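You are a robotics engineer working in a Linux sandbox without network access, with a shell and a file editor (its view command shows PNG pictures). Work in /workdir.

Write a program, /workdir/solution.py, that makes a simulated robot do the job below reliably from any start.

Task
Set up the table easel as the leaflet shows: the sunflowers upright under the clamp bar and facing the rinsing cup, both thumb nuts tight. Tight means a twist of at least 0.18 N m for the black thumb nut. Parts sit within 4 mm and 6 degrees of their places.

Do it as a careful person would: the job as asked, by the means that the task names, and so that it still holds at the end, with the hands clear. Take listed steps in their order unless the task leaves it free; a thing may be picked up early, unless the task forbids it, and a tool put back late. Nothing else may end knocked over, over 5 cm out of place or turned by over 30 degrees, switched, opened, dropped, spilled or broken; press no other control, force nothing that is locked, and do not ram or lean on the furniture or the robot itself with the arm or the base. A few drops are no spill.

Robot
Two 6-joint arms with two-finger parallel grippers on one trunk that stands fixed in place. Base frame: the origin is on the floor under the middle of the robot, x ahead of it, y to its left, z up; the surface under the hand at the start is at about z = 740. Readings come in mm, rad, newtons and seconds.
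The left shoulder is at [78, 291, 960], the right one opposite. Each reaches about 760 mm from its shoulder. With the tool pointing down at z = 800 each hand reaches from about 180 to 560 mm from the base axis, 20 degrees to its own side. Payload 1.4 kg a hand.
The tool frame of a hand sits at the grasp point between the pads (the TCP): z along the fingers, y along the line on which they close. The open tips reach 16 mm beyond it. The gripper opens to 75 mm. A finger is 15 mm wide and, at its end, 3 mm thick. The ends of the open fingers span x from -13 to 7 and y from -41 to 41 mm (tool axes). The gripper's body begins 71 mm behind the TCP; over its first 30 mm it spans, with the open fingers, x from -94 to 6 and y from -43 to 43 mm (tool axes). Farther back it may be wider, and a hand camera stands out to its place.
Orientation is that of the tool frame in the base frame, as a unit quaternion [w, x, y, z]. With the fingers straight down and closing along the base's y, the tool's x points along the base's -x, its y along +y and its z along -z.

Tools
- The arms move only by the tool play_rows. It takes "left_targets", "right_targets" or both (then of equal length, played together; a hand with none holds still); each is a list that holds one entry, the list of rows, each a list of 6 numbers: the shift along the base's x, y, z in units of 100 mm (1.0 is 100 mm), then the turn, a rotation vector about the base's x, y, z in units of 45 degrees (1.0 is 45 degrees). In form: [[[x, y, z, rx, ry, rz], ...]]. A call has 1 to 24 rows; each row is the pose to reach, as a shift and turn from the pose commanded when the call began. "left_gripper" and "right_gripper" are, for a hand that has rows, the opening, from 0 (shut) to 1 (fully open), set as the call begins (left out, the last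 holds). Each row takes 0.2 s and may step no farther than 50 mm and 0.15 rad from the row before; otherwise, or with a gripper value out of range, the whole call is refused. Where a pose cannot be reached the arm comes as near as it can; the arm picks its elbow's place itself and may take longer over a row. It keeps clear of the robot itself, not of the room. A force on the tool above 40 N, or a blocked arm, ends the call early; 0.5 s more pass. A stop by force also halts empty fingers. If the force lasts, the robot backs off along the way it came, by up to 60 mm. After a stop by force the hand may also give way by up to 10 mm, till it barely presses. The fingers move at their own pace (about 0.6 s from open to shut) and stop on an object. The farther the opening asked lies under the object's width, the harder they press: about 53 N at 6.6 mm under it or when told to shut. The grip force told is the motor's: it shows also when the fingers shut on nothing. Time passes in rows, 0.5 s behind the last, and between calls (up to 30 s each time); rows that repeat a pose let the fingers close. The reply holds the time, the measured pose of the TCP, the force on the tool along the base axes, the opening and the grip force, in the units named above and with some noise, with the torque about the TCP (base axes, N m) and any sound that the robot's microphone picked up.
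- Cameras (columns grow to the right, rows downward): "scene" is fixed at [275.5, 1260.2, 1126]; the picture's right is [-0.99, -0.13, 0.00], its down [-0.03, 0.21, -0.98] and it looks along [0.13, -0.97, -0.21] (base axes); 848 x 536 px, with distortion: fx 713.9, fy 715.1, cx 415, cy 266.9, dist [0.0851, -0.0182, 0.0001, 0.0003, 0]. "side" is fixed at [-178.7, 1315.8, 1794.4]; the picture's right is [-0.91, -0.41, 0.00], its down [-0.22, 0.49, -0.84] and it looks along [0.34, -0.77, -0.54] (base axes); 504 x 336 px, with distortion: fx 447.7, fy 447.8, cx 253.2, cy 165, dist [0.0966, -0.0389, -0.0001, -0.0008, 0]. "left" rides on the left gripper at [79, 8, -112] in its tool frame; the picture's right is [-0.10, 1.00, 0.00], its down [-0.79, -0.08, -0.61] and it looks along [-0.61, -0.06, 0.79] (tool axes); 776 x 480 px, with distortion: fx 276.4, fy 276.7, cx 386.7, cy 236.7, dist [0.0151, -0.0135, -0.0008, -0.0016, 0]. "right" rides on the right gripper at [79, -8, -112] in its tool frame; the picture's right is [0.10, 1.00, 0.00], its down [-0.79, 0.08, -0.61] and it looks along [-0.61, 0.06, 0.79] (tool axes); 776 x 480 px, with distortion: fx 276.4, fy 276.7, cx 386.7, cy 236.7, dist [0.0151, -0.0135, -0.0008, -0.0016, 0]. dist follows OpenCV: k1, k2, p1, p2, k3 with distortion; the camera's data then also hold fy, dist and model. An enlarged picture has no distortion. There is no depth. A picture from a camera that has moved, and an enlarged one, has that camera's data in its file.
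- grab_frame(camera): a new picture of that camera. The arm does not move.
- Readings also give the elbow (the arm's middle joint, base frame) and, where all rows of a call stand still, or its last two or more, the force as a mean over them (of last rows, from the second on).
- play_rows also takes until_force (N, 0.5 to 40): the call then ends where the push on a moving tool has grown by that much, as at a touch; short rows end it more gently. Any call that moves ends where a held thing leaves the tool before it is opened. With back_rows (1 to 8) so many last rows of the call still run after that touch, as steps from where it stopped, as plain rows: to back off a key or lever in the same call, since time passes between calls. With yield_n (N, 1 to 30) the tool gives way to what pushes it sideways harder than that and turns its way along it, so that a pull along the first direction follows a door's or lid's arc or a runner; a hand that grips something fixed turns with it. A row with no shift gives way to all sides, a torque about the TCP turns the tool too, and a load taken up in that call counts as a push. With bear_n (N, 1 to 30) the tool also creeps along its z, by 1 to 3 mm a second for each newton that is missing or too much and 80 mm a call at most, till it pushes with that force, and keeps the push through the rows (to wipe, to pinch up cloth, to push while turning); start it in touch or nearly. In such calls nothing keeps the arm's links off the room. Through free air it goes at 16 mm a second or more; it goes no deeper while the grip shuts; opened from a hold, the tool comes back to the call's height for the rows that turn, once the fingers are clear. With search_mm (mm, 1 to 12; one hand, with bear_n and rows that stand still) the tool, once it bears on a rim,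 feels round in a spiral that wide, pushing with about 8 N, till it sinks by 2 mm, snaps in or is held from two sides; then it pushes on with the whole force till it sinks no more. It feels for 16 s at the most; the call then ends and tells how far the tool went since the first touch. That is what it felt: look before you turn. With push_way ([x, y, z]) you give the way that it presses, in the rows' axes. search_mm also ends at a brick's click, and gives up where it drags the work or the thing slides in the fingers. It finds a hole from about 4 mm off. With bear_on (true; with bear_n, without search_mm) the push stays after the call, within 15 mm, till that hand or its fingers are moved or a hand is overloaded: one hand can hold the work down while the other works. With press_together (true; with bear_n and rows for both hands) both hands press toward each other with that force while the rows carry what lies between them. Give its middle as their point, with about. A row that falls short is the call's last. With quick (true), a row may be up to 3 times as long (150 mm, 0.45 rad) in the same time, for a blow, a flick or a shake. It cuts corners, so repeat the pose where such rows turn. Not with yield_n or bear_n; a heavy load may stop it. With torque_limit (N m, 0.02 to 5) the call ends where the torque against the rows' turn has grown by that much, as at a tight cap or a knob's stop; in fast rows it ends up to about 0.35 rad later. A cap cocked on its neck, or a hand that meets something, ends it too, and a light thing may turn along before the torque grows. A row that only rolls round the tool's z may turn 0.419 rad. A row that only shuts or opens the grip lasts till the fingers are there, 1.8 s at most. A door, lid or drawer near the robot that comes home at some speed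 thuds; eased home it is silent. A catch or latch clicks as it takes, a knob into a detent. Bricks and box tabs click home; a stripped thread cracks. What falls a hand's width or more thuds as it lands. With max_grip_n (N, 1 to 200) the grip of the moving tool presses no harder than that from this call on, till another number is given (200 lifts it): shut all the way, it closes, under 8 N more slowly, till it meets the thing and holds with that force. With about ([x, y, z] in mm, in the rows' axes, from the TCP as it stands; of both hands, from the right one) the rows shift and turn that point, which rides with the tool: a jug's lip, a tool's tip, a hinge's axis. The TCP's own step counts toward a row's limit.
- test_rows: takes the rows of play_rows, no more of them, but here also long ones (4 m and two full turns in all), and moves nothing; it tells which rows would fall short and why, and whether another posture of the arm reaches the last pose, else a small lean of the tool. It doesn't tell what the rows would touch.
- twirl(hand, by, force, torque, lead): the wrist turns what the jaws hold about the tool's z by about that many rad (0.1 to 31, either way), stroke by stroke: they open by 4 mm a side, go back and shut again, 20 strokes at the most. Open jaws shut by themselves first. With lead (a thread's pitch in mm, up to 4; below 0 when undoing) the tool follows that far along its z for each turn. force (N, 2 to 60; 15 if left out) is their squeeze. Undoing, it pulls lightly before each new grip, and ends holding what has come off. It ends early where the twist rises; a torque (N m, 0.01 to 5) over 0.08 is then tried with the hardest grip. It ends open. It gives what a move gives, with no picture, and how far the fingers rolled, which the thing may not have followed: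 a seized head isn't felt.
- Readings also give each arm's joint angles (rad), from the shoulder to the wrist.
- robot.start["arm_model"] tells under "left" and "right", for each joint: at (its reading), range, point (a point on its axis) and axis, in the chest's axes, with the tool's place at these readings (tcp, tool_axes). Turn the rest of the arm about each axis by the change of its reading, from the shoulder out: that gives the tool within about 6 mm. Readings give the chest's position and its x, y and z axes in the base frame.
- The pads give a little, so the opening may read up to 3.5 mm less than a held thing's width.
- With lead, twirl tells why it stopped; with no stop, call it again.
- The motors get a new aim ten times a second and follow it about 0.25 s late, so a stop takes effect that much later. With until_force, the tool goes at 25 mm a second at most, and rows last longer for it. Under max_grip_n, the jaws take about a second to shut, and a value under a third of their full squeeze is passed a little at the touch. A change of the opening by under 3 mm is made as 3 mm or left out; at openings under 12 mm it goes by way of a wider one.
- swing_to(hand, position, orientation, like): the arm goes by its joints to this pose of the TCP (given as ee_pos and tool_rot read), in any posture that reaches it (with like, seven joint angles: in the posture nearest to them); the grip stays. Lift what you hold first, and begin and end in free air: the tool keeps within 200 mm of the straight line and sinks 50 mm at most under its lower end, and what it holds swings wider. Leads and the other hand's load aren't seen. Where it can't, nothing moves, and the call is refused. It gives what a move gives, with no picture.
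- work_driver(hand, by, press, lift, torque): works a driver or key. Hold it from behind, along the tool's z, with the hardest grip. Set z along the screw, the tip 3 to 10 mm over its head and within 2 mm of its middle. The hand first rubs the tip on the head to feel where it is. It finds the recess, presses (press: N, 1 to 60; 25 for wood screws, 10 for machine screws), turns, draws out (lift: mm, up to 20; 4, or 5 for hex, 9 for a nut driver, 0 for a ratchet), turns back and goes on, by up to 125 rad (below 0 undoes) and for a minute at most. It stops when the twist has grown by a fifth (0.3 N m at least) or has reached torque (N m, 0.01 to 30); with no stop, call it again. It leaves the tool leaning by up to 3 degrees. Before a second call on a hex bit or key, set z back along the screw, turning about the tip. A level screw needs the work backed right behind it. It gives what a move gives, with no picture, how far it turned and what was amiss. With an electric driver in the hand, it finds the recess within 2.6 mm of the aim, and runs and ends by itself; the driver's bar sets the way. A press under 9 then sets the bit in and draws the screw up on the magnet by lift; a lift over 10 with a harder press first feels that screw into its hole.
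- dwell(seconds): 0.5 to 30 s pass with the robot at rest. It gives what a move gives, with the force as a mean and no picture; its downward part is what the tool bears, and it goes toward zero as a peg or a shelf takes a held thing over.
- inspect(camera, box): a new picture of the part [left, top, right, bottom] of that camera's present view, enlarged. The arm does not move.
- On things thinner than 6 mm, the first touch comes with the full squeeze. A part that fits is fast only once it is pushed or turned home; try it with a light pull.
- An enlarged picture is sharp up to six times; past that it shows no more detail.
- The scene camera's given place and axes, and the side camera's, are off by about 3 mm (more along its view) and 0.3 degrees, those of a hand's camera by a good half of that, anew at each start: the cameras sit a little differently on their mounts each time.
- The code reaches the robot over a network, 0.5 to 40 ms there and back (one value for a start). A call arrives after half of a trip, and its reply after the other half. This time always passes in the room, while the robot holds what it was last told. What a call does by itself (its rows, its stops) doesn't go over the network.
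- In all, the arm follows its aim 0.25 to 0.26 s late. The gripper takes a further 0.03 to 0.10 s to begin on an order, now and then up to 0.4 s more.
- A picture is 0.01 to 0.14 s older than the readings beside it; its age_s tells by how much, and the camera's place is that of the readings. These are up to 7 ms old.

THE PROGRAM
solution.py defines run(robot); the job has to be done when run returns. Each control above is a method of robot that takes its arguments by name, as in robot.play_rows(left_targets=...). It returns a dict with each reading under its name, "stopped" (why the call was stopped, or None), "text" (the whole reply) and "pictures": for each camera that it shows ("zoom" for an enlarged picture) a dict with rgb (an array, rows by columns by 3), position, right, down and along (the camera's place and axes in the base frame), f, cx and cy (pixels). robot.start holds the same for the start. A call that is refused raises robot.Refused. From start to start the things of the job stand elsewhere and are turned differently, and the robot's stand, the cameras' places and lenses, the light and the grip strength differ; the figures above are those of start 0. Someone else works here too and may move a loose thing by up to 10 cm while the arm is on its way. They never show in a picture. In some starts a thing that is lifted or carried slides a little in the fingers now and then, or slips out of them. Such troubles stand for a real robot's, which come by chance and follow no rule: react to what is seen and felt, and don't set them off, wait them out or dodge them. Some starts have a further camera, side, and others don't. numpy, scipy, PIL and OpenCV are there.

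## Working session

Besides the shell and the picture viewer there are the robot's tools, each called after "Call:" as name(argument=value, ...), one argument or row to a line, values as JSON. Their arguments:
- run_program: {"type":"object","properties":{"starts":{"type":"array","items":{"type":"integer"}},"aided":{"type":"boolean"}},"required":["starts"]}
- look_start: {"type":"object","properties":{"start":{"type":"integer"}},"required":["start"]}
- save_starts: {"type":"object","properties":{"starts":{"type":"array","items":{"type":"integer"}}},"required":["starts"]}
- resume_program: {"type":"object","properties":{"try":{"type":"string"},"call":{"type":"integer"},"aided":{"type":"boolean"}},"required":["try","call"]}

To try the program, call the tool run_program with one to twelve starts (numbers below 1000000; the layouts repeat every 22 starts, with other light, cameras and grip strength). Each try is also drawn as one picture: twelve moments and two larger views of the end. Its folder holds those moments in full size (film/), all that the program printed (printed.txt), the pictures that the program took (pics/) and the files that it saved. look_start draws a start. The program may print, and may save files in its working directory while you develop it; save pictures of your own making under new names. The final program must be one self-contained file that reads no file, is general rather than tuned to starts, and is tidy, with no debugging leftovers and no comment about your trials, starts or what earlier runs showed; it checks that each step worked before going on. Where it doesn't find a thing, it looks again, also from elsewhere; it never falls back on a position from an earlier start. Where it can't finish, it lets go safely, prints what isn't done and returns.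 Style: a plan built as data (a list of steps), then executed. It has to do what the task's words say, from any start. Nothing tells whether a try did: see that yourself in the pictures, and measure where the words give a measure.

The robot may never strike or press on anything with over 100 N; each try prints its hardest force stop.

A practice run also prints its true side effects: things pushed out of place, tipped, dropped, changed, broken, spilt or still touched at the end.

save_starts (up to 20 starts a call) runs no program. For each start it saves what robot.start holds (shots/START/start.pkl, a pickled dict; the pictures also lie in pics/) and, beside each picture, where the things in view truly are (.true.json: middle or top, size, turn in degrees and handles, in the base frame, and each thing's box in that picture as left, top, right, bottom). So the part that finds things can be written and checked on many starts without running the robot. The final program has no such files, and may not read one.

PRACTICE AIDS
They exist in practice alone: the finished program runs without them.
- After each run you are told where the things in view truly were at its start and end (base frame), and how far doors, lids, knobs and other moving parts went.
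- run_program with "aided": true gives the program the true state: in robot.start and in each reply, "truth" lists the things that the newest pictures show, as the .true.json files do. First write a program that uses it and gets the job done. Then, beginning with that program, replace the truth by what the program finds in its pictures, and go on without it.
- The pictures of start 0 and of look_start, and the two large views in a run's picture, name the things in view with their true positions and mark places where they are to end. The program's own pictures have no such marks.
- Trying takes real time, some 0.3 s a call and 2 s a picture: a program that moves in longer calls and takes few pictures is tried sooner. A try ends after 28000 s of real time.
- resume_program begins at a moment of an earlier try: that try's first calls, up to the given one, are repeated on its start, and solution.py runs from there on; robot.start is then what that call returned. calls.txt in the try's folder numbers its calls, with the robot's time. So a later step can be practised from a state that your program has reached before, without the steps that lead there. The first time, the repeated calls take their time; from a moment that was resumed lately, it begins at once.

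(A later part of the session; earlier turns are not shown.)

View /workdir/v.png

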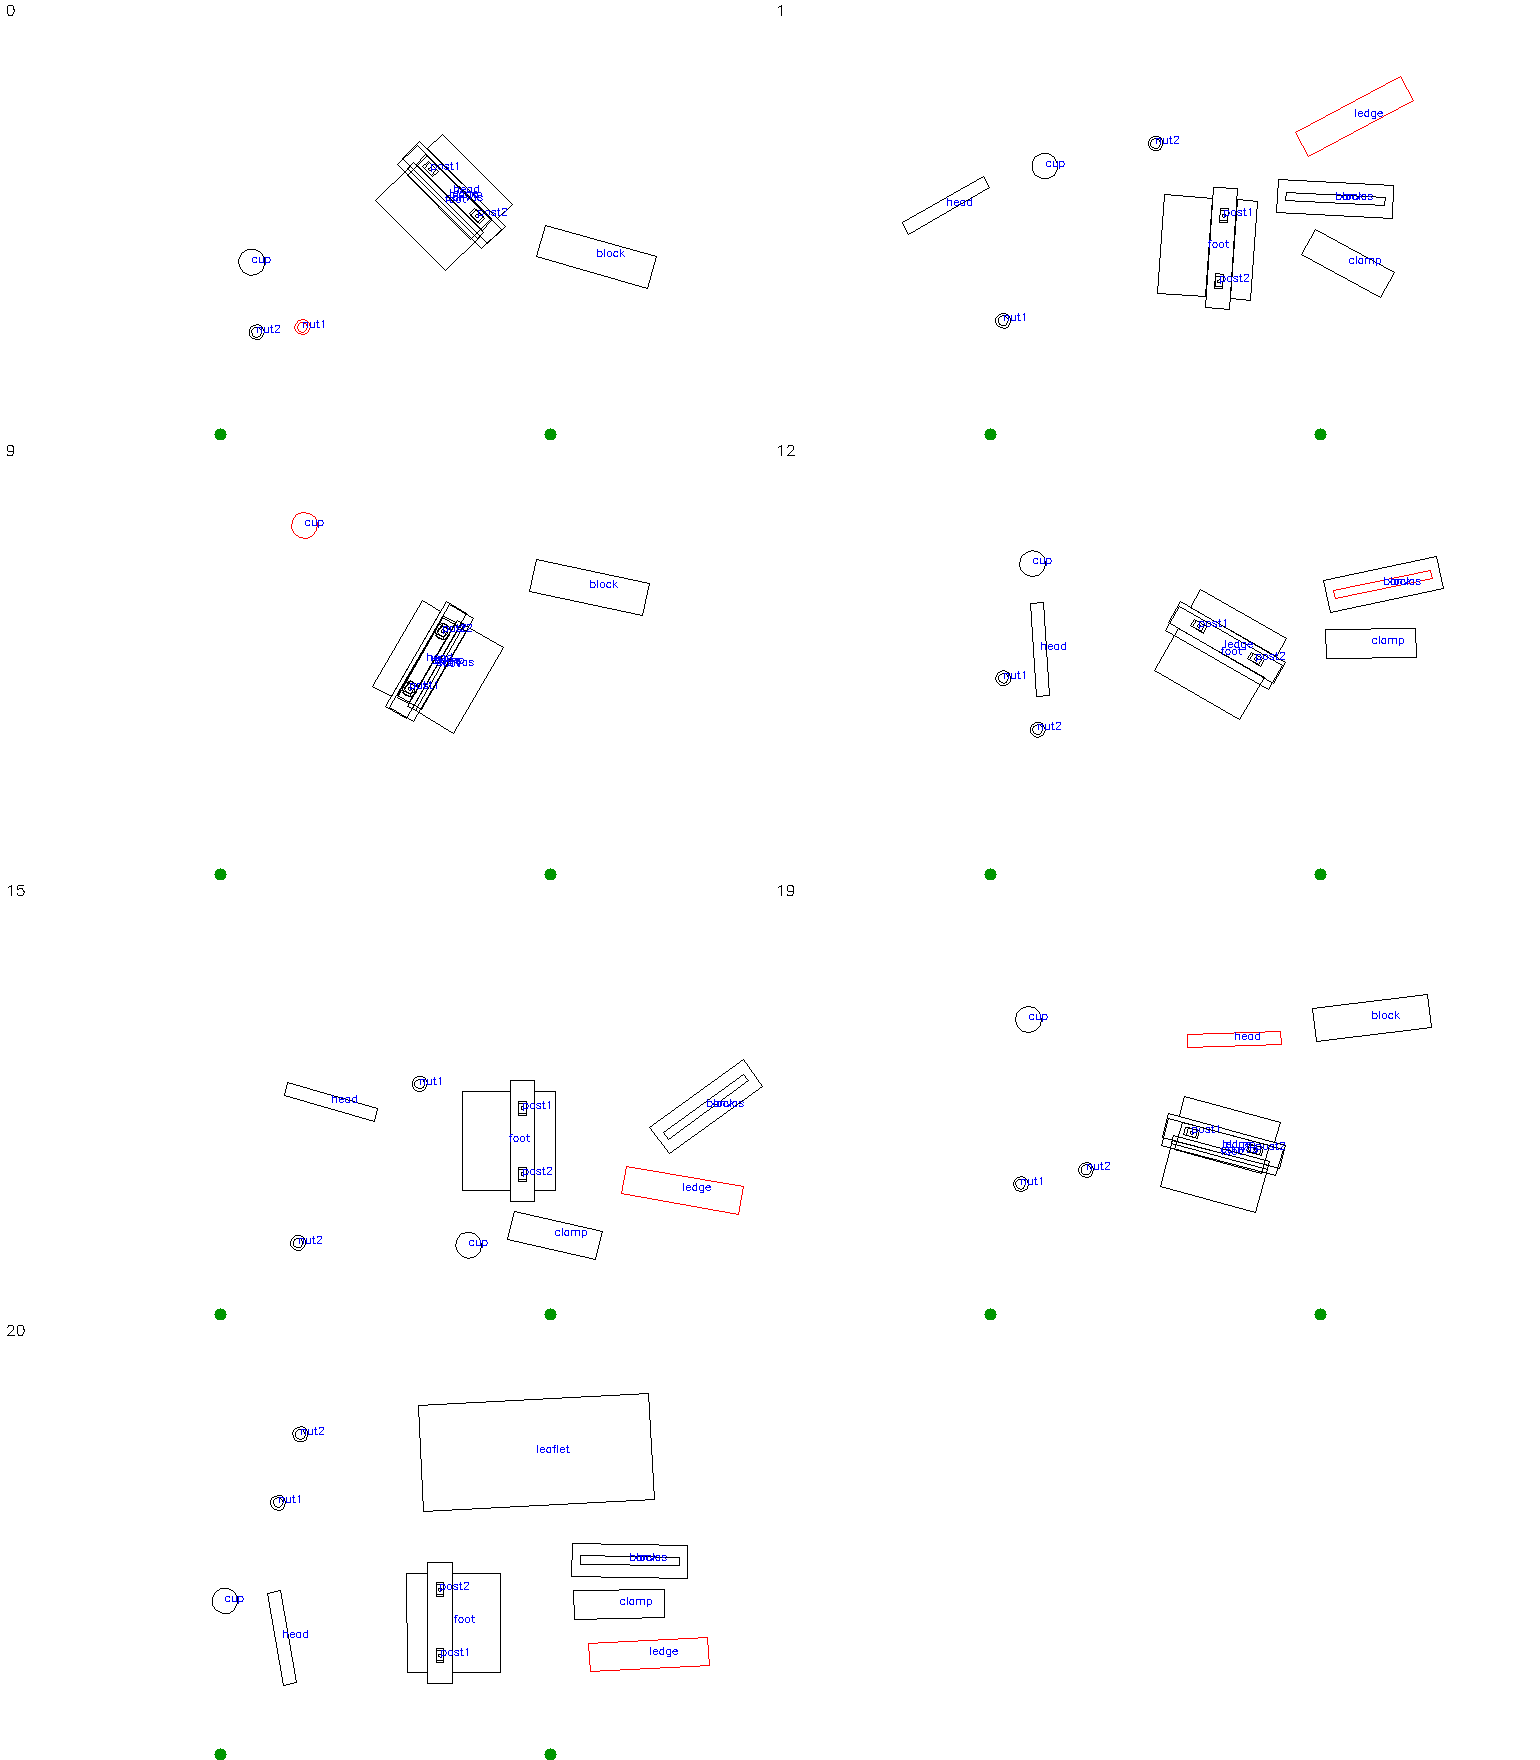

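```bash
cd /workdir; cat src/d_world.py
```

```text
# ---------------------------------------------------------------- what is known of the scene

SEEN = 0.62
PIVOT = np.array([400.0, 0.0, 850.0])
PLAY = np.array([0.12, 0.05, 0.02, 0.03, 0.10, 0.06]) * DEG
WOBBLE = np.array([0.07, 0.07, 0.07, 0.16, 0.13, 0.09]) * DEG
# An arm's errors: joint offsets, their slopes, passing errors, base shift and tilt, camera shift and tilt.
OFFSET, SLOPE, PASSING, BASE, MOUNT = (slice(6 * k, 6 * k + 6) for k in range(5))
ARM_DOUBT = np.r_[np.array([1.2, 0.8, 0.8, 2.0, 2.0, 2.0]) * DEG, np.array([0.2, 0.3, 0.2, 0.3, 0.45, 0.15]) * DEG, WOBBLE,
                  6.0, 6.0, 5.0, 0.4 * DEG, 0.7 * DEG, 1e-5, 1.5, 1.5, 2.2, np.full(3, 0.2 * DEG)]
CAMERA_DOUBT = np.r_[3.0, 3.0, 5.0, np.full(3, 0.3 * DEG)]
PARTS = dict(foot="foot", leaflet="leaflet", canvas="canvas", block="block", ledge="ledge", post1="post", post2="post",
             clamp="clamp", head="head", cup="cup", nut1="nut", nut2="nut")


def doubt(shift, turn):
    """Standard deviations of a pose: millimetres along and degrees about three axes."""
    return np.r_[np.ones(3) * shift, np.ones(3) * turn * DEG]


def carry(T, point=(0, 0, 0)):
    """Maps a small shift and turn in a frame's own axes, about a point of it, to one about PIVOT in base axes."""
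    R = T[:3, :3]
    return np.block([[R, skew(apply(T, point) - PIVOT) @ R], [np.zeros((3, 3)), R]])


def nudge(T, x, point=(0, 0, 0)):
    R, point = rot(x[3:]), np.asarray(point, float)
    return T @ pose(x[:3] + point - R @ point, R)


def besides(screens, part):
    return [body for owner, bodies in screens.items() if owner is not part for body in bodies]


class Part:
    def __init__(self, name, kind, first):
        self.name, self.kind, self.shape = name, kind, SHAPES[kind]
        self.at = slice(first, first + 6)
        self.parent = self.local = self.rest = self.last = None
        self.sure = self.fitted = False

    @property
    def known(self):
        return self.local is not None


class World:
    """A Kalman filter over the arms' errors, the cameras' errors and the poses of the parts."""

    def __init__(self, start):
        self.arm = {"left": 0, "right": 30}
        self.fixed = {"scene": slice(60, 66), "side": slice(66, 72)}
        self.parts = {name: Part(name, kind, 72 + 6 * k) for k, (name, kind) in enumerate(PARTS.items())}
        self.x = np.zeros(72 + 6 * len(PARTS))
        self.P = np.diag(np.r_[ARM_DOUBT, ARM_DOUBT, CAMERA_DOUBT, CAMERA_DOUBT, np.ones(6 * len(PARTS))] ** 2)
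        self.lens = {name: View(picture) for name, picture in start["pictures"].items()}
        self.q, self.play, self.mount, self.opening = {}, {}, {}, {}
        self.flex = {hand: np.zeros(6) for hand in SIDE}
        for hand in SIDE:
            self.errors(hand)[OFFSET][1], self.errors(hand)[BASE][4] = 0.6 * DEG, -0.8 * DEG
            self.q[hand], self.play[hand] = joints_of(hand, start["arm_model"][hand]["at"]), np.zeros(6)
            self.mount[hand] = inv(forward(hand, self.q[hand])) @ self.lens[hand].given
            self.opening[hand] = start[hand + "_width"]

    def errors(self, hand):
        return self.x[self.arm[hand]:self.arm[hand] + 30]

    def present(self):
        return [part for part in self.parts.values() if part.known]

    def held(self, hand):
        return next((part for part in self.parts.values() if part.parent == hand), None)

    def assembly(self, part):
        """A part and the rigid parts that are fitted to it."""
        return [part] + [p for p in self.present() if p.parent is part and p.fitted and p.kind != "canvas"]

    def carrier(self, part):
        """The hand that carries a part, by itself or by what it sits on; None if it stands on the table."""
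        return self.carrier(part.parent) if isinstance(part.parent, Part) else part.parent

    # The arms

    @staticmethod
    def bends(q):
        bend = q - (0.0, 0.4, 1.5, 1.0, 0.0, 0.0)
        bend[..., 3] = np.tanh(3 * (math.pi - q[..., 1:4].sum(-1)) - 1.0)
        return bend

    def twist(self, hand, q):
        e = self.errors(hand)
        return e[OFFSET] + e[SLOPE] * self.bends(q) + e[PASSING] + self.play[hand] + self.flex[hand]

    def base(self, hand):
        return nudge(np.eye(4), self.errors(hand)[BASE], arm_base(hand))

    def tool(self, hand, q=None):
        """The tool's true pose at these joint readings."""
        q = self.q[hand] if q is None else q
        return self.base(hand) @ forward(hand, q + self.twist(hand, q))

    def joints(self, hand, T):
        """The joint readings at which the tool truly has this pose."""
        q = inverse(hand, inv(self.base(hand)) @ T)
        return q - self.twist(hand, q - self.twist(hand, q))

    def balls(self, hand, q=None, palm=True):
        """Centres and radii of balls that cover an arm."""
        q = self.q[hand] if q is None else q
        points, axes, T = chain(hand, q + self.twist(hand, q))
        centres, radii = arm_balls(points, axes)
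        if palm:
            centres, radii = np.vstack([centres, apply(T, PALM_BALLS[:, :3])]), np.r_[radii, PALM_BALLS[:, 3]]
        return apply(self.base(hand), centres), radii

    def moved(self, hand, q):
        step = q - self.q[hand]
        self.q[hand] = q
        self.play[hand] = np.clip(self.play[hand] - step, -PLAY, PLAY)
        kept = np.exp(-np.maximum(np.abs(step) - 0.0012, 0) / 0.06 - max(np.linalg.norm(step) - 0.003, 0) / 0.3)
        i = np.arange(6) + self.arm[hand] + PASSING.start
        self.x[i] *= kept
        self.P[i] *= kept[:, None]
        self.P[:, i] *= kept
        self.P[i, i] += WOBBLE ** 2 * (1 - kept ** 2)

    def flexed(self, hand, flex):
        """The links bend under a push by this much more than the joints read."""
        i = np.arange(6) + self.arm[hand] + PASSING.start
        self.P[i, i] += np.minimum(0.4 * np.abs(flex - self.flex[hand]), WOBBLE) ** 2
        self.flex[hand] = flex

    # Frames: a hand's name, a part, or None for the room

    def place(self, frame):
        if frame is None:
            return np.eye(4)
        return self.tool(frame) if isinstance(frame, str) else self.place(frame.parent) @ frame.local

    def sensitivity(self, frame):
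        if isinstance(frame, Part):
            J = self.sensitivity(frame.parent)
            J[:, frame.at] = carry(self.place(frame), frame.shape.middle)
            return J
        J = np.zeros((6, len(self.x)))
        if frame is not None:
            q, base = self.q[frame], self.base(frame)
            points, axes, _ = chain(frame, q + self.twist(frame, q))
            axes = axes @ base[:3, :3].T
            joints = np.vstack([np.cross(axes, PIVOT - apply(base, points)).T, axes.T])
            J[:, self.arm[frame]:self.arm[frame] + 24] = np.hstack(
                [joints, joints * self.bends(q), joints, carry(base, arm_base(frame))])
        return J

    def camera(self, name):
        if name in SIDE:
            return nudge(self.tool(name) @ self.mount[name], self.errors(name)[MOUNT])
        return nudge(self.lens[name].given, self.x[self.fixed[name]])

    def camera_sensitivity(self, name):
        J = self.sensitivity(name if name in SIDE else None)
        at = slice(self.arm[name] + MOUNT.start, self.arm[name] + MOUNT.stop) if name in SIDE else self.fixed[name]
        J[:, at] = carry(self.camera(name))
        return J

    def spread(self, a, b, point):
        """The covariance of frame a's pose against frame b's, about a point, in base axes."""
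        J = np.linalg.solve(carry(pose(point)), self.sensitivity(a) - self.sensitivity(b))
        return J @ self.P @ J.T

    # Changing what is known

    def remember(self):
        return self.x.copy(), self.P.copy(), [part.local for part in self.parts.values()]

    def recall(self, memory):
        self.x, self.P = memory[0].copy(), memory[1].copy()
        for part, local in zip(self.parts.values(), memory[2]):
            part.local = local

    def put(self, part, parent, local, sigma):
        part.parent, part.local, part.sure = parent, local, True
        self.P[part.at] = self.P[:, part.at] = 0.0
        self.loosen(part, sigma)

    def loosen(self, part, sigma, axes=None):
        """The part may have moved by sigma along and about the given axes (its own, if none are given)."""
        A = np.eye(6) if axes is None else np.linalg.solve(carry(self.place(part), part.shape.middle), carry(axes))
        self.P[part.at, part.at] += A @ np.diag(np.square(sigma)) @ A.T

    def sway(self, degrees):
        """Each post may have leaned by so much in its mortise, taking along all that is on it."""
        A = np.zeros((len(self.x), 2, 2))
        for part in self.present():
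            if part.parent is self.parts["foot"] and part.kind != "cup":
                x, _, z = apply(part.local, part.shape.middle) - (BEAM_TOP - MORTISE / 2) * EZ
                bar = part.kind not in ("post", "nut")
                for k, side in enumerate(np.array([-0.5, 0.5]) / POST_X):
                    share = 0.5 + side * x
                    moves = np.array([[-z * share * EY, share * EX - bar * side * z * EZ], [z * share * EX, (not bar) * share * EY]])
                    A[part.at, k] = (moves @ part.local[:3, :3]).reshape(2, 6).T
        A = A.reshape(-1, 4) * degrees * DEG
        self.P += A @ A.T

    def attach(self, part, parent):
        T = self.place(part)
        A = np.eye(len(self.x))
        A[part.at] += np.linalg.solve(carry(T, part.shape.middle), self.sensitivity(part.parent) - self.sensitivity(parent))
        self.P = A @ self.P @ A.T
        part.parent, part.local = parent, inv(self.place(parent)) @ T

    def relabel(self, part, turn):
        """Give a symmetric part another of its equivalent frames."""
        A = np.kron(np.eye(2), turn[:3, :3].T)
        part.local = part.local @ turn
        self.P[part.at] = A @ self.P[part.at]
        self.P[:, part.at] = self.P[:, part.at] @ A.T

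    def learn(self, J, information, pull):
        PJ = self.P @ J.T
        gain = PJ @ np.linalg.inv(np.eye(len(J)) + information @ J @ PJ)
        dx = gain @ pull
        self.P -= gain @ information @ PJ.T
        self.P = (self.P + self.P.T) / 2
        self.x[:72] += dx[:72]
        for part in self.present():
            part.local = nudge(part.local, dx[part.at], part.shape.middle)

    def assume(self, part, frame, local, axes, sigma):
        """Take in that a part has this pose in a frame, to within sigma along and about the given axes."""
        J = np.linalg.solve(carry(axes), self.sensitivity(part) - self.sensitivity(frame))
        D = inv(axes) @ self.place(frame) @ local @ inv(self.place(part)) @ axes
        self.learn(J, np.diag(sigma ** -2.0), np.r_[D[:3, 3], rotvec(D[:3, :3])] / sigma ** 2)

    # Pictures

    def arm_bodies(self, hand, q=None, margin=6.0, opening=None):
        q = self.q[hand] if q is None else q
        T, half = self.tool(hand, q), (self.opening[hand] if opening is None else opening) / 2
        bodies = [(FINGERS[s], T @ pose((0, s * half, 0)), margin / 3) for s in (-1, 1)]
        bodies += [(solid, T, margin) for solid in PALM]
        return bodies + [(BALL, pose(c), r) for c, r in zip(*self.balls(hand, q, palm=False))]

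    def screens(self, camera, q=None):
        """Everything that may stand in a camera's way, by owner; for a hand's camera, with that arm in posture q."""
        bodies = {part: [(solid, T, -0.6) for T in [self.place(part)] for solid in part.shape.solids]
                  for part in self.present() if part.sure}
        for hand in SIDE:
            arm = self.arm_bodies(hand, q if hand == camera else None)
            bodies[hand] = arm[:4] + arm[6:] if hand == camera else arm
        return {**bodies, None: [(CHEST, np.eye(4), 5.0)]}

    def fit(self, view, camera, part, screens=None, spread=None):
        T = self.place(part)
        J = np.linalg.solve(carry(pose(apply(T, part.shape.middle))),
                            self.sensitivity(part) - self.camera_sensitivity(camera))
        spread = J @ self.P @ J.T if spread is None else spread
        return J, align(view, self.camera(camera), part.shape, T, spread, besides(screens or self.screens(camera), part))

    def take_in(self, part, J, fit):
        floor = np.diag((doubt(1.0, 0.3) if part.kind == "leaflet" else doubt(0.08, 0.04)) ** 2)
        soften = np.linalg.inv(np.eye(6) + fit.information @ floor) * (0.3 if part.kind in ("leaflet", "canvas") else 1.0)
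        self.learn(J, soften @ fit.information, soften @ fit.pull)

    def see(self, view, camera, parts=None):
        """Refine the parts from a picture; returns the fit of each that should show in it."""
        result, screens = {}, self.screens(camera)
        for part in parts or sorted(self.present(), key=lambda p: (p.shape.wood_below < 0, -p.shape.radius)):
            J, fit = self.fit(view, camera, part, screens) if part.sure else (None, None)
            if fit is None:
                continue
            result[part.name] = fit
            if fit.found > SEEN:
                self.take_in(part, J, fit)
                if np.abs(fit.error[:3]).max() > 1.0:
                    screens = self.screens(camera)
        return result
```

```bash
cd /workdir; cat src/i_sight.py src/i_tfind.py
```

```text
# ---------------------------------------------------------------- keeping an eye on the parts

Verdict = namedtuple("Verdict", "best found clear")


def tally(fits):
    """The numbers of edges that were found and that were expected."""
    return sum(fit.found * fit.expected for fit in fits), sum(fit.expected for fit in fits)


def verdict(parts, results):
    """How well pictures back some parts: the best share of their edges, their number, and whether they fix them every way."""
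    pictures = [[result[part.name] for part in parts if part.name in result] for result in results]
    fits = [fit for some in pictures for fit in some]
    if not fits:
        return Verdict(1.0, 0.0, True)
    found, expected = tally(fits)
    hit, whole = sum(fit.support for fit in fits) + np.diag(doubt(1.0, 1.0) ** -2)
    weakest = np.linalg.eigvals(np.linalg.solve(whole, hit)).real.min()
    return Verdict(max(np.divide(*tally(some)) for some in pictures if some), found, found > 0.78 * expected and weakest > 0.3)


def around(point, radius):
    return np.asarray(point) + radius * np.vstack([np.eye(3), -np.eye(3)])


def aimed(eyes, target):
    """Camera poses [eye, roll] that show the target above the fingers."""
    along = unit(target - eyes)
    right = unit(np.cross(along, EZ) + 1e-6)
    C = np.tile(np.eye(4), (len(eyes), 1, 1))
    C[:, :3] = np.stack([right, np.cross(along, right), along, eyes], -1)
    rolls = [pose(R=rot(EZ * roll) @ rot(EY * pan) @ rot(-EX * dip))
             for roll in np.arange(12) * math.pi / 6 for pan, dip in ((0, 0.25), (0, 0.5), (0.5, 0.25), (-0.5, 0.25))]
    return C[:, None] @ np.array(rolls)


class Eyes:
    def __init__(self, rig):
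        self.rig, self.world = rig, rig.world
        self.fixed = [camera for camera in ("scene", "side") if camera in self.world.lens]
        self.views = []

    def preview(self, camera, points, parts, q=None):
        """The box to enlarge around the points, and the edges of the parts that it should show."""
        world, lens = self.world, self.world.lens[camera]
        C = world.camera(camera) if q is None else world.tool(camera, q) @ world.mount[camera]
        box = lens.box(apply(inv(C), points))
        if box is None:
            return None, []
        view, screens = lens.enlarged(box), world.screens(camera, q)
        return box, [Edges(view, C, part.shape, world.place(part), besides(screens, part)) for part in parts]

    def watch(self, parts, cameras, points=None):
        """Look at the parts and refine their poses; returns those that should have shown and did not."""
        world, before, fits = self.world, self.world.remember(), []
        self.views = []
        if points is None:
            points = np.vstack([around(apply(world.place(p), p.shape.middle), p.shape.radius + 25) for p in parts])
        for camera in cameras:
            box, edges = self.preview(camera, points, [p for part in parts for p in world.assembly(part)])
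            if any(len(e) >= 14 for e in edges):
                self.views.append((self.rig.picture(camera, box), camera))
                fits.append(world.see(*self.views[-1]))
        verdicts = self.reconsider(parts, [verdict(world.assembly(part), fits) for part in parts], before)
        return [part for part, v in zip(parts, verdicts) if v.best < SEEN]

    def reconsider(self, parts, verdicts, before):
        """Go through the last pictures again, with more leeway for the parts that they do not clearly back."""
        world = self.world
        for size in (4.0, 10.0):
            doubtful = [(part, v) for part, v in zip(parts, verdicts) if not v.clear]
            if not doubtful:
                break
            kept = world.remember()
            world.recall(before)
            for part, _ in doubtful:
                self.widen(part, size)
            order = np.argsort(-sum(np.array(self.backing(part)) for part, _ in doubtful))
            fits = [world.see(*self.views[k]) for k in order]
            second = [verdict(world.assembly(part), fits) for part in parts]
            if sum(v.found for v in second) > sum(v.found for v in verdicts) + sum(2.0 + 0.05 * v.found for _, v in doubtful):
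                verdicts = second
            else:
                world.recall(kept)
        return verdicts

    def widen(self, part, size):
        """Allow that a part has moved by about `size` in the ways that are open to it."""
        world = self.world
        if isinstance(part.parent, str):
            world.loosen(part, doubt((size, 0.3, size), (0.5, 1.5 * size, 0.5)), world.tool(part.parent) @ pose(PAD))
        elif part.parent:
            world.loosen(part, doubt((size if part.kind == "canvas" else 0.3, 0.3, size), (1.0, 1.0, 0.3)))
            self.widen(part.parent, size / 2)
        else:
            world.sway(size / 8 * (part.kind == "foot"))
            world.loosen(part, doubt((size, size, 0), (0, 0, size / 2)), pose(apply(world.place(part), part.shape.middle)))

    def backing(self, part):
        """For each of the last pictures: how many of the part's edges it shows, if it shows most of them."""
        pictures = [[self.world.fit(view, camera, p)[1] for p in self.world.assembly(part)] for view, camera in self.views]
        return [tally([fit for fit in fits if fit and fit.found > 0.7])[0] for fits in pictures]

    def accept(self, part):
        """Refine a part from the last pictures, the clearest first, if they back its pose."""
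        backing = self.backing(part)
        if max(backing, default=0.0) < 5:
            return False
        for k in np.argsort(backing)[::-1]:
            self.world.see(*self.views[k], [part])
        return True

    def information(self, camera, points, held, bases, q=None):
        """What a picture would tell of the held part's pose against the bases', about the middle of the points."""
        doubts, edges = [], self.preview(camera, points, [held] + bases, q)[1]
        for group in (slice(0, 1), slice(1, None)):
            H = np.diag(doubt(10.0, 10.0) ** -2)
            for part, e in list(zip([held] + bases, edges))[group]:
                lever = apply(self.world.place(part), part.shape.middle) - points.mean(0)
                G = np.hstack([e.gradient[:, :3], e.gradient[:, 3:] + np.cross(lever, e.gradient[:, :3])])
                H = H + G.T @ (G * (e.share / e.noise ** 2)[:, None])
            doubts.append(np.linalg.inv(H))
        return np.linalg.inv(sum(doubts) + np.diag(doubt(0.1, 0.05) ** 2))

    def viewpoints(self, hand, target, distances, heights, keep_clear=()):
        """Postures, the easiest for each place, in which a hand's camera faces a target."""
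        world = self.world
        eyes = np.array([target + d * np.array([math.cos(a) * math.cos(e), math.sin(a) * math.cos(e), math.sin(e)])
                         for d in distances for e in np.array(heights) * DEG for a in np.arange(18) * math.pi / 9])
        q = world.joints(hand, aimed(eyes, target) @ inv(world.mount[hand]))
        scores = np.minimum(slack(q), 0.25) - 0.02 * np.linalg.norm((q - world.q[hand]) * JOINT_COST, axis=-1)
        q = q[np.arange(len(q))[:, None], np.argsort(-scores, axis=1)[:, :3]].reshape(-1, 6)
        space = Space(world, hand, world.opening[hand])
        covers = [space.other] + [world.balls(OTHER[hand], posture) for posture in keep_clear]
        space.other = tuple(np.concatenate(column) for column in zip(*covers))
        good = slack(q) > 0.08
        if good.any():
            good[good] = space.clearance(q[good]) > 28
        good = good.reshape(-1, 3)
        return q.reshape(-1, 3, 6)[good.any(1), good.argmax(1)[good.any(1)]]

    def best_viewpoints(self, hand, points, held, bases, keep_clear):
        """Postures for the free hand from which it sees best how the held part stands to the bases."""
        q = self.viewpoints(hand, points.mean(0), (230, 330), (0, 20, 45), keep_clear)
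        known = sum(self.information(camera, points, held, bases) for camera in self.fixed + [OTHER[hand]]) / 2
        weights = np.array([1.0, 1.0, 0.3, 600.0, 600.0, 0.0 if held.kind in ("nut", "cup") else 3000.0])
        q = q[::1 + len(q) // 40]
        errors = [np.diag(np.linalg.inv(known + self.information(hand, points, held, bases, posture))) @ weights for posture in q]
        return q[np.argsort(errors)[:3]]
# ---------------------------------------------------------------- finding the parts

MAP_CELL, MAP_CORNER, MAP_SIZE = 3.0, np.array([150.0, -690.0]), (460, 290)
ROUGH = np.diag(doubt((6.0, 6.0, 5.0), (2.5, 2.5, 3.0)) ** 2)
CANVAS_RISE = 6.0
Guess = namedtuple("Guess", "score backing pose outline picture")


def map_points(level):
    y, x = np.indices(MAP_SIZE) * MAP_CELL
    return np.dstack([x + MAP_CORNER[0], y + MAP_CORNER[1], np.full(MAP_SIZE, TABLE + level)])


class Outline:
    """The footprint of a part that rests on the table in one way."""

    def __init__(self, kind, turn):
        shape, rest = SHAPES[kind], pose(R=rot(turn))
        bodies = [apply(rest, solid.corners) for solid in shape.solids[:2 if kind == "post" else None]]
        lo, hi = np.vstack(bodies).min(0), np.vstack(bodies).max(0)
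        shift, top = -np.r_[(lo + hi)[:2] / 2, lo[2]], hi[2] - lo[2]
        self.rest, self.bodies = shifted(rest, shift), [corners + shift for corners in bodies]
        self.paint = dict(nut="black", cup="grey").get(kind, "wood")
        self.levels = (1, PLATE_TOP) if kind == "foot" else (0.3 * top, top - 1)
        upright = kind in ("nut", "cup") and abs(rest[2, 2]) > 0.9
        self.headings = np.arange(0, 1 if upright else 360 if kind == "foot" else 180, 5) * DEG
        self.flips = (0.0,) if upright or kind in ("foot", "head", "block") else (0.0, math.pi)
        self.half = int(np.linalg.norm(np.vstack(self.bodies)[:, :2], axis=1).max() / MAP_CELL) + 6

    def template(self, heading):
        inside = np.zeros((2 * self.half + 1,) * 2, np.uint8)
        for corners in self.bodies:
            cells = (corners @ rot(EZ * heading).T)[:, :2] / MAP_CELL + self.half
            cv2.fillConvexPoly(inside, cv2.convexHull(np.rint(cells * 16).astype(np.int32)), 1, shift=4)
        ring = (cv2.distanceTransform(1 - inside, cv2.DIST_L2, 3) < 4.2) & (inside == 0)
        return (inside / inside.sum() - ring / ring.sum()).astype(np.float32)

    def scores(self, picture, mask):
        """A map for each heading: up to 1 for the paint within the outline, and 1 for its lack around it."""
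        column = np.min([picture.mapped(mask, level) for level in self.levels], axis=0)
        for heading in self.headings:
            yield cv2.filter2D(column, -1, self.template(heading), borderType=cv2.BORDER_CONSTANT)


class Face:
    """The same for a standing part that is known by one flat face, given by its lower and upper middles."""

    headings, flips = np.arange(0, 360, 5) * DEG, (0.0,)

    def __init__(self, paint, half, low, high, front=-1, rise=0.0):
        self.paint, self.front, self.rest = paint, front, pose(rise * EZ)
        low, high = np.array(low) + rise * EZ, np.array(high) + rise * EZ
        step, across = 9.0 * unit(high - low), np.linspace(9.0 - half, half - 9.0, 5)
        inside, outside = [(x, 1 / 15) for x in across], [(x, -1 / 16) for x in across]
        sides = [(x, -1 / 16) for x in (-half - 9.0, half + 9.0)]
        self.rows = [(low - step, outside), (high + step, outside)]
        self.rows += [(middle, inside + sides) for middle in (low + step, (low + high) / 2, high - step)]

    def scores(self, picture, mask):
        rim, sight = 100, picture.world.camera(picture.camera)[:3, 3] - map_points(0.0)
        levels = [np.pad(picture.mapped(mask, middle[2]), rim) for middle, _ in self.rows]
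        for heading in self.headings:
            total, R = np.zeros(MAP_SIZE, np.float32), rot(EZ * heading)
            for level, (middle, points) in zip(levels, self.rows):
                for x, weight in points:
                    i, j = np.rint((R @ (middle + x * EX))[:2] / MAP_CELL).astype(int) + rim
                    total += weight * level[j:j + MAP_SIZE[0], i:i + MAP_SIZE[1]]
            yield total * (sight @ R[:, 1] * self.front > -60.0)


def build_outlines():
    """For each kind: how it is laid out, and then how else it may look or lie after a fall."""
    up, over, left, right = 0 * EX, math.pi * EX, -math.pi / 2 * EX, math.pi / 2 * EX
    turns = dict(foot=[up], post=[left, math.pi / 2 * EY], ledge=[up, over, left, right], clamp=[up, over, left, right],
                 head=[up, over, left], nut=[up, over], cup=[up, over, left], block=[up])
    return dict({kind: [Outline(kind, turn) for turn in some] for kind, some in turns.items()},
                leaflet=[Face("paper", 210.0, (0, 0, 2.0), (0, 152, 264.0))],
                canvas=[Face("sky", 90.0, (0, -7.5, 22), (0, -7.5, 130), -1, CANVAS_RISE),
                        Face("paper", 90.0, (0, 7.5, 12), (0, 7.5, 130), 1, CANVAS_RISE)])


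OUTLINES = build_outlines()


def blobs(mask, least, convex=True):
    """The outlines of a mask's patches of at least so many pixels, the largest first."""
    contours = cv2.findContours(mask.astype(np.uint8), cv2.RETR_EXTERNAL, cv2.CHAIN_APPROX_SIMPLE)[0]
    contours = [c for c in sorted(contours, key=cv2.contourArea, reverse=True) if cv2.contourArea(c) >= least]
    return [cv2.convexHull(c) for c in contours] if convex else contours


def filled(outlines, size):
    mask = np.zeros(size, np.uint8)
    for outline in outlines:
        cv2.fillPoly(mask, [outline], 1)
    return mask


class Picture:
    """A view's colours, sorted into kinds of paint and laid out as maps of the table."""

    def __init__(self, world, view, camera):
        self.world, self.view, self.camera = world, view, camera
        rgb = view.smooth + 6.0
        tones = np.dstack([np.log(rgb[..., 0] / rgb[..., 1]), np.log(rgb[..., 2] / rgb[..., 1]), np.log(rgb.mean(-1))])
        samples = self.mapped(tones, 0.0)[60:-60, 50:150].reshape(-1, 3)
        samples = samples[samples[:, 0] < -0.1]
        table = np.median(samples, axis=0) if len(samples) > 200 else np.array([-0.23, -0.13, 4.7])
        red, blue, light = np.moveaxis(tones - table, -1, 0)
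        coloured, wood = (np.hypot(red, blue) - 0.1) / 0.05, (red - blue - 0.4) / 0.12
        grey, sky = np.minimum(coloured, -wood), (blue - red > 0.06) & (light > -0.3)
        paper, sky = (cv2.morphologyEx(mask.astype(np.uint8), cv2.MORPH_CLOSE, np.ones((5, 5), np.uint8))
                      for mask in ((grey > 0) & (light > -0.15) & ~sky, sky))
        paints = dict(wood=wood, grey=grey, black=np.minimum(-wood, (-0.42 - light) / 0.12),
                      table=np.minimum(-coloured, (light + 0.35) / 0.1), sky=2.0 * filled(blobs(sky, 60), red.shape) - 1,
                      paper=2.0 * filled(blobs(paper, 400, convex=False), red.shape) - 1)
        self.paints = {name: np.clip(mask, -1, 1).astype(np.float32) for name, mask in paints.items()}

    def mapped(self, image, level):
        """An image as it falls on the level plane at this height over the table; 0 where it shows nothing."""
        P = apply(inv(self.world.camera(self.camera)), map_points(level).reshape(-1, 3))
        uv = np.where(self.view.shows(P)[:, None], self.view.project(P), -9.0).astype(np.float32).reshape(MAP_SIZE + (2,))
        return cv2.remap(image, uv[..., 0], uv[..., 1], cv2.INTER_LINEAR)

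    def table(self):
        """Map cells at the rim of the largest patch of bare table."""
        bare = cv2.erode((self.mapped(self.paints["table"], 0.0) > 0).astype(np.uint8), np.ones((5, 5), np.uint8))
        return blobs(bare, 1500)[:1]

    def uncovered(self):
        """Where the picture shows neither the robot nor a part that is known already."""
        free, back = np.ones(self.view.rgb.shape[:2], np.uint8), inv(self.world.camera(self.camera))
        for owner, bodies in self.world.screens(self.camera).items():
            for solid, T, grow in bodies if getattr(owner, "kind", None) != "block" else ():
                P = apply(back @ T, solid.corners * (grow if solid is BALL else 1.0))
                if (P[:, 2] > 5).sum() > 2:
                    cv2.fillConvexPoly(free, cv2.convexHull(self.view.project(P[P[:, 2] > 5]).astype(np.int32)), 0)
        return cv2.erode(free, np.ones((3, 3), np.uint8))

    def ratings(self, outline):
        """For each map cell: the outline's best score there, and at which heading."""
        best, headings = np.zeros(MAP_SIZE, np.float32), np.zeros(MAP_SIZE)
        for heading, scores in zip(outline.headings, outline.scores(self, self.paints[outline.paint] * self.uncovered())):
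            headings[scores > best] = heading
            np.maximum(best, scores, out=best)
        return best, headings


def guesses(outline, pictures, table):
    """The best spots for an outline in each picture, with the backing that the other pictures give them."""
    ratings, found = [picture.ratings(outline) for picture in pictures], []
    for picture, (scores, headings) in zip(pictures, ratings):
        left = scores * table
        for _ in range(3):
            j, i = np.unravel_index(left.argmax(), MAP_SIZE)
            near = [other[max(j - 5, 0):j + 6, max(i - 5, 0):i + 6].max() for other, _ in ratings if other is not scores]
            if left[j, i] > 0.6:
                T = flat_pose(*(MAP_CORNER + MAP_CELL * np.array([i, j])), headings[j, i])
                found.append(Guess(float(left[j, i]), sum(max(score - 0.8, 0.0) for score in near), T, outline, picture))
            left[max(j - 10, 0):j + 11, max(i - 10, 0):i + 11] = 0.0
    return found


class Finder:
    def __init__(self, rig):
        self.rig, self.world, self.patches = rig, rig.world, []

    def scan(self, cameras, fallen=False):
        """Take pictures and look in them for every part whose place is not known."""
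        world, views = self.world, [(self.rig.picture(camera), camera) for camera in cameras]
        fits = [world.see(view, camera) for view, camera in views]
        for part in world.present():
            some = [fit[part.name] for fit in fits if part.name in fit]
            if part.parent is None and some and max(fit.found for fit in some) < 0.4 and max(fit.expected for fit in some) > 12:
                part.sure = False
        pictures = [Picture(world, view, camera) for view, camera in views]
        self.patches += [patch for picture in pictures for patch in picture.table()]
        table = filled([cv2.convexHull(np.vstack(self.patches))] if self.patches else [], MAP_SIZE)
        for part in world.parts.values():
            hidden_block = part.kind == "block" and not world.parts["canvas"].sure
            if not (part.sure or world.carrier(part) or hidden_block) and self.find(part, pictures, OUTLINES[part.kind][:None if fallen else 1], table):
                found = [part] + self.under(part)
                for view, camera in views:
                    world.see(view, camera, found)

    def under(self, part):
        """The canvas stands on its block."""
        block = self.world.parts["block"]
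        if part.kind != "canvas":
            return []
        self.world.put(block, None, flat_pose(*part.local[:2, 3], yaw_of(part.local)), doubt((8, 4, 0.05), (0.02, 0.02, 2)))
        return [block]

    def trials(self, part, guess, view):
        """Fits of a guess's possible poses to a view, the best first, each as (share found, pose)."""
        world, camera = self.world, guess.picture.camera
        bodies, results = besides(world.screens(camera), part), []
        for flip in guess.outline.flips:
            T = guess.pose @ flat_pose(0, 0, flip, 0) @ guess.outline.rest
            fit = align(view, world.camera(camera), part.shape, T, self.leeway(part), bodies + self.stand(part, T))
            results.append((fit.found * fit.expected / (fit.expected + 1.0) if fit else 0.0, T))
        return sorted(results, key=lambda result: -result[0])

    @staticmethod
    def leeway(part):
        return ROUGH * dict(leaflet=6, canvas=2).get(part.kind, 1)

    @staticmethod
    def stand(part, T):
        return [(SHAPES["block"].solids[0], shifted(T, -CANVAS_RISE * EZ), 0.0)] if part.kind == "canvas" else []

    def find(self, part, pictures, outlines, table):
        """Try the likeliest spots for a part, each in an enlarged picture."""
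        world, spots = self.world, [guess for outline in outlines for guess in guesses(outline, pictures, table)]
        spots = sorted(spots, key=lambda guess: -guess.score - 0.5 * guess.backing)[:3 + 2 * len(outlines)]
        ranks = [self.trials(part, guess, guess.picture.view)[0][0] + 0.4 * guess.score + 0.1 * guess.backing for guess in spots]
        for k in np.argsort(ranks)[::-1][:3]:
            guess, camera = spots[k], spots[k].picture.camera
            corners = apply(inv(world.camera(camera)) @ guess.pose @ guess.outline.rest,
                            part.shape.middle + (part.shape.corners - part.shape.middle) * (1 + 25 / part.shape.radius))
            box = world.lens[camera].box(corners)
            if ranks[k] < 0.9 or box is None:
                continue
            view = self.rig.picture(camera, box)
            alike = [g for g in spots if g.picture is guess.picture and np.linalg.norm((g.pose - guess.pose)[:3, 3]) < 20]
            found, T = max((trial for g in alike for trial in self.trials(part, g, view)), key=lambda trial: trial[0])
            if found > (0.5 if part.kind == "leaflet" else 0.64) and found + 0.4 * guess.score + 0.1 * guess.backing > 1.2:
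                self.adopt(part, T, view, camera)
                return True
        return False

    def adopt(self, part, T, view, camera):
        world = self.world
        world.put(part, None, T, doubt((0.02, 0.02, 0.3), (2.0, 0.1, 0.02)) if part.kind == "canvas" else doubt(0.05, 0.02))
        world.loosen(part, doubt((25, 25, 0), (0, 0, 6)), pose(apply(T, part.shape.middle)))
        J, fit = world.fit(view, camera, part, {**world.screens(camera), "stand": self.stand(part, T)}, self.leeway(part))
        if fit:
            world.take_in(part, J, fit)
```

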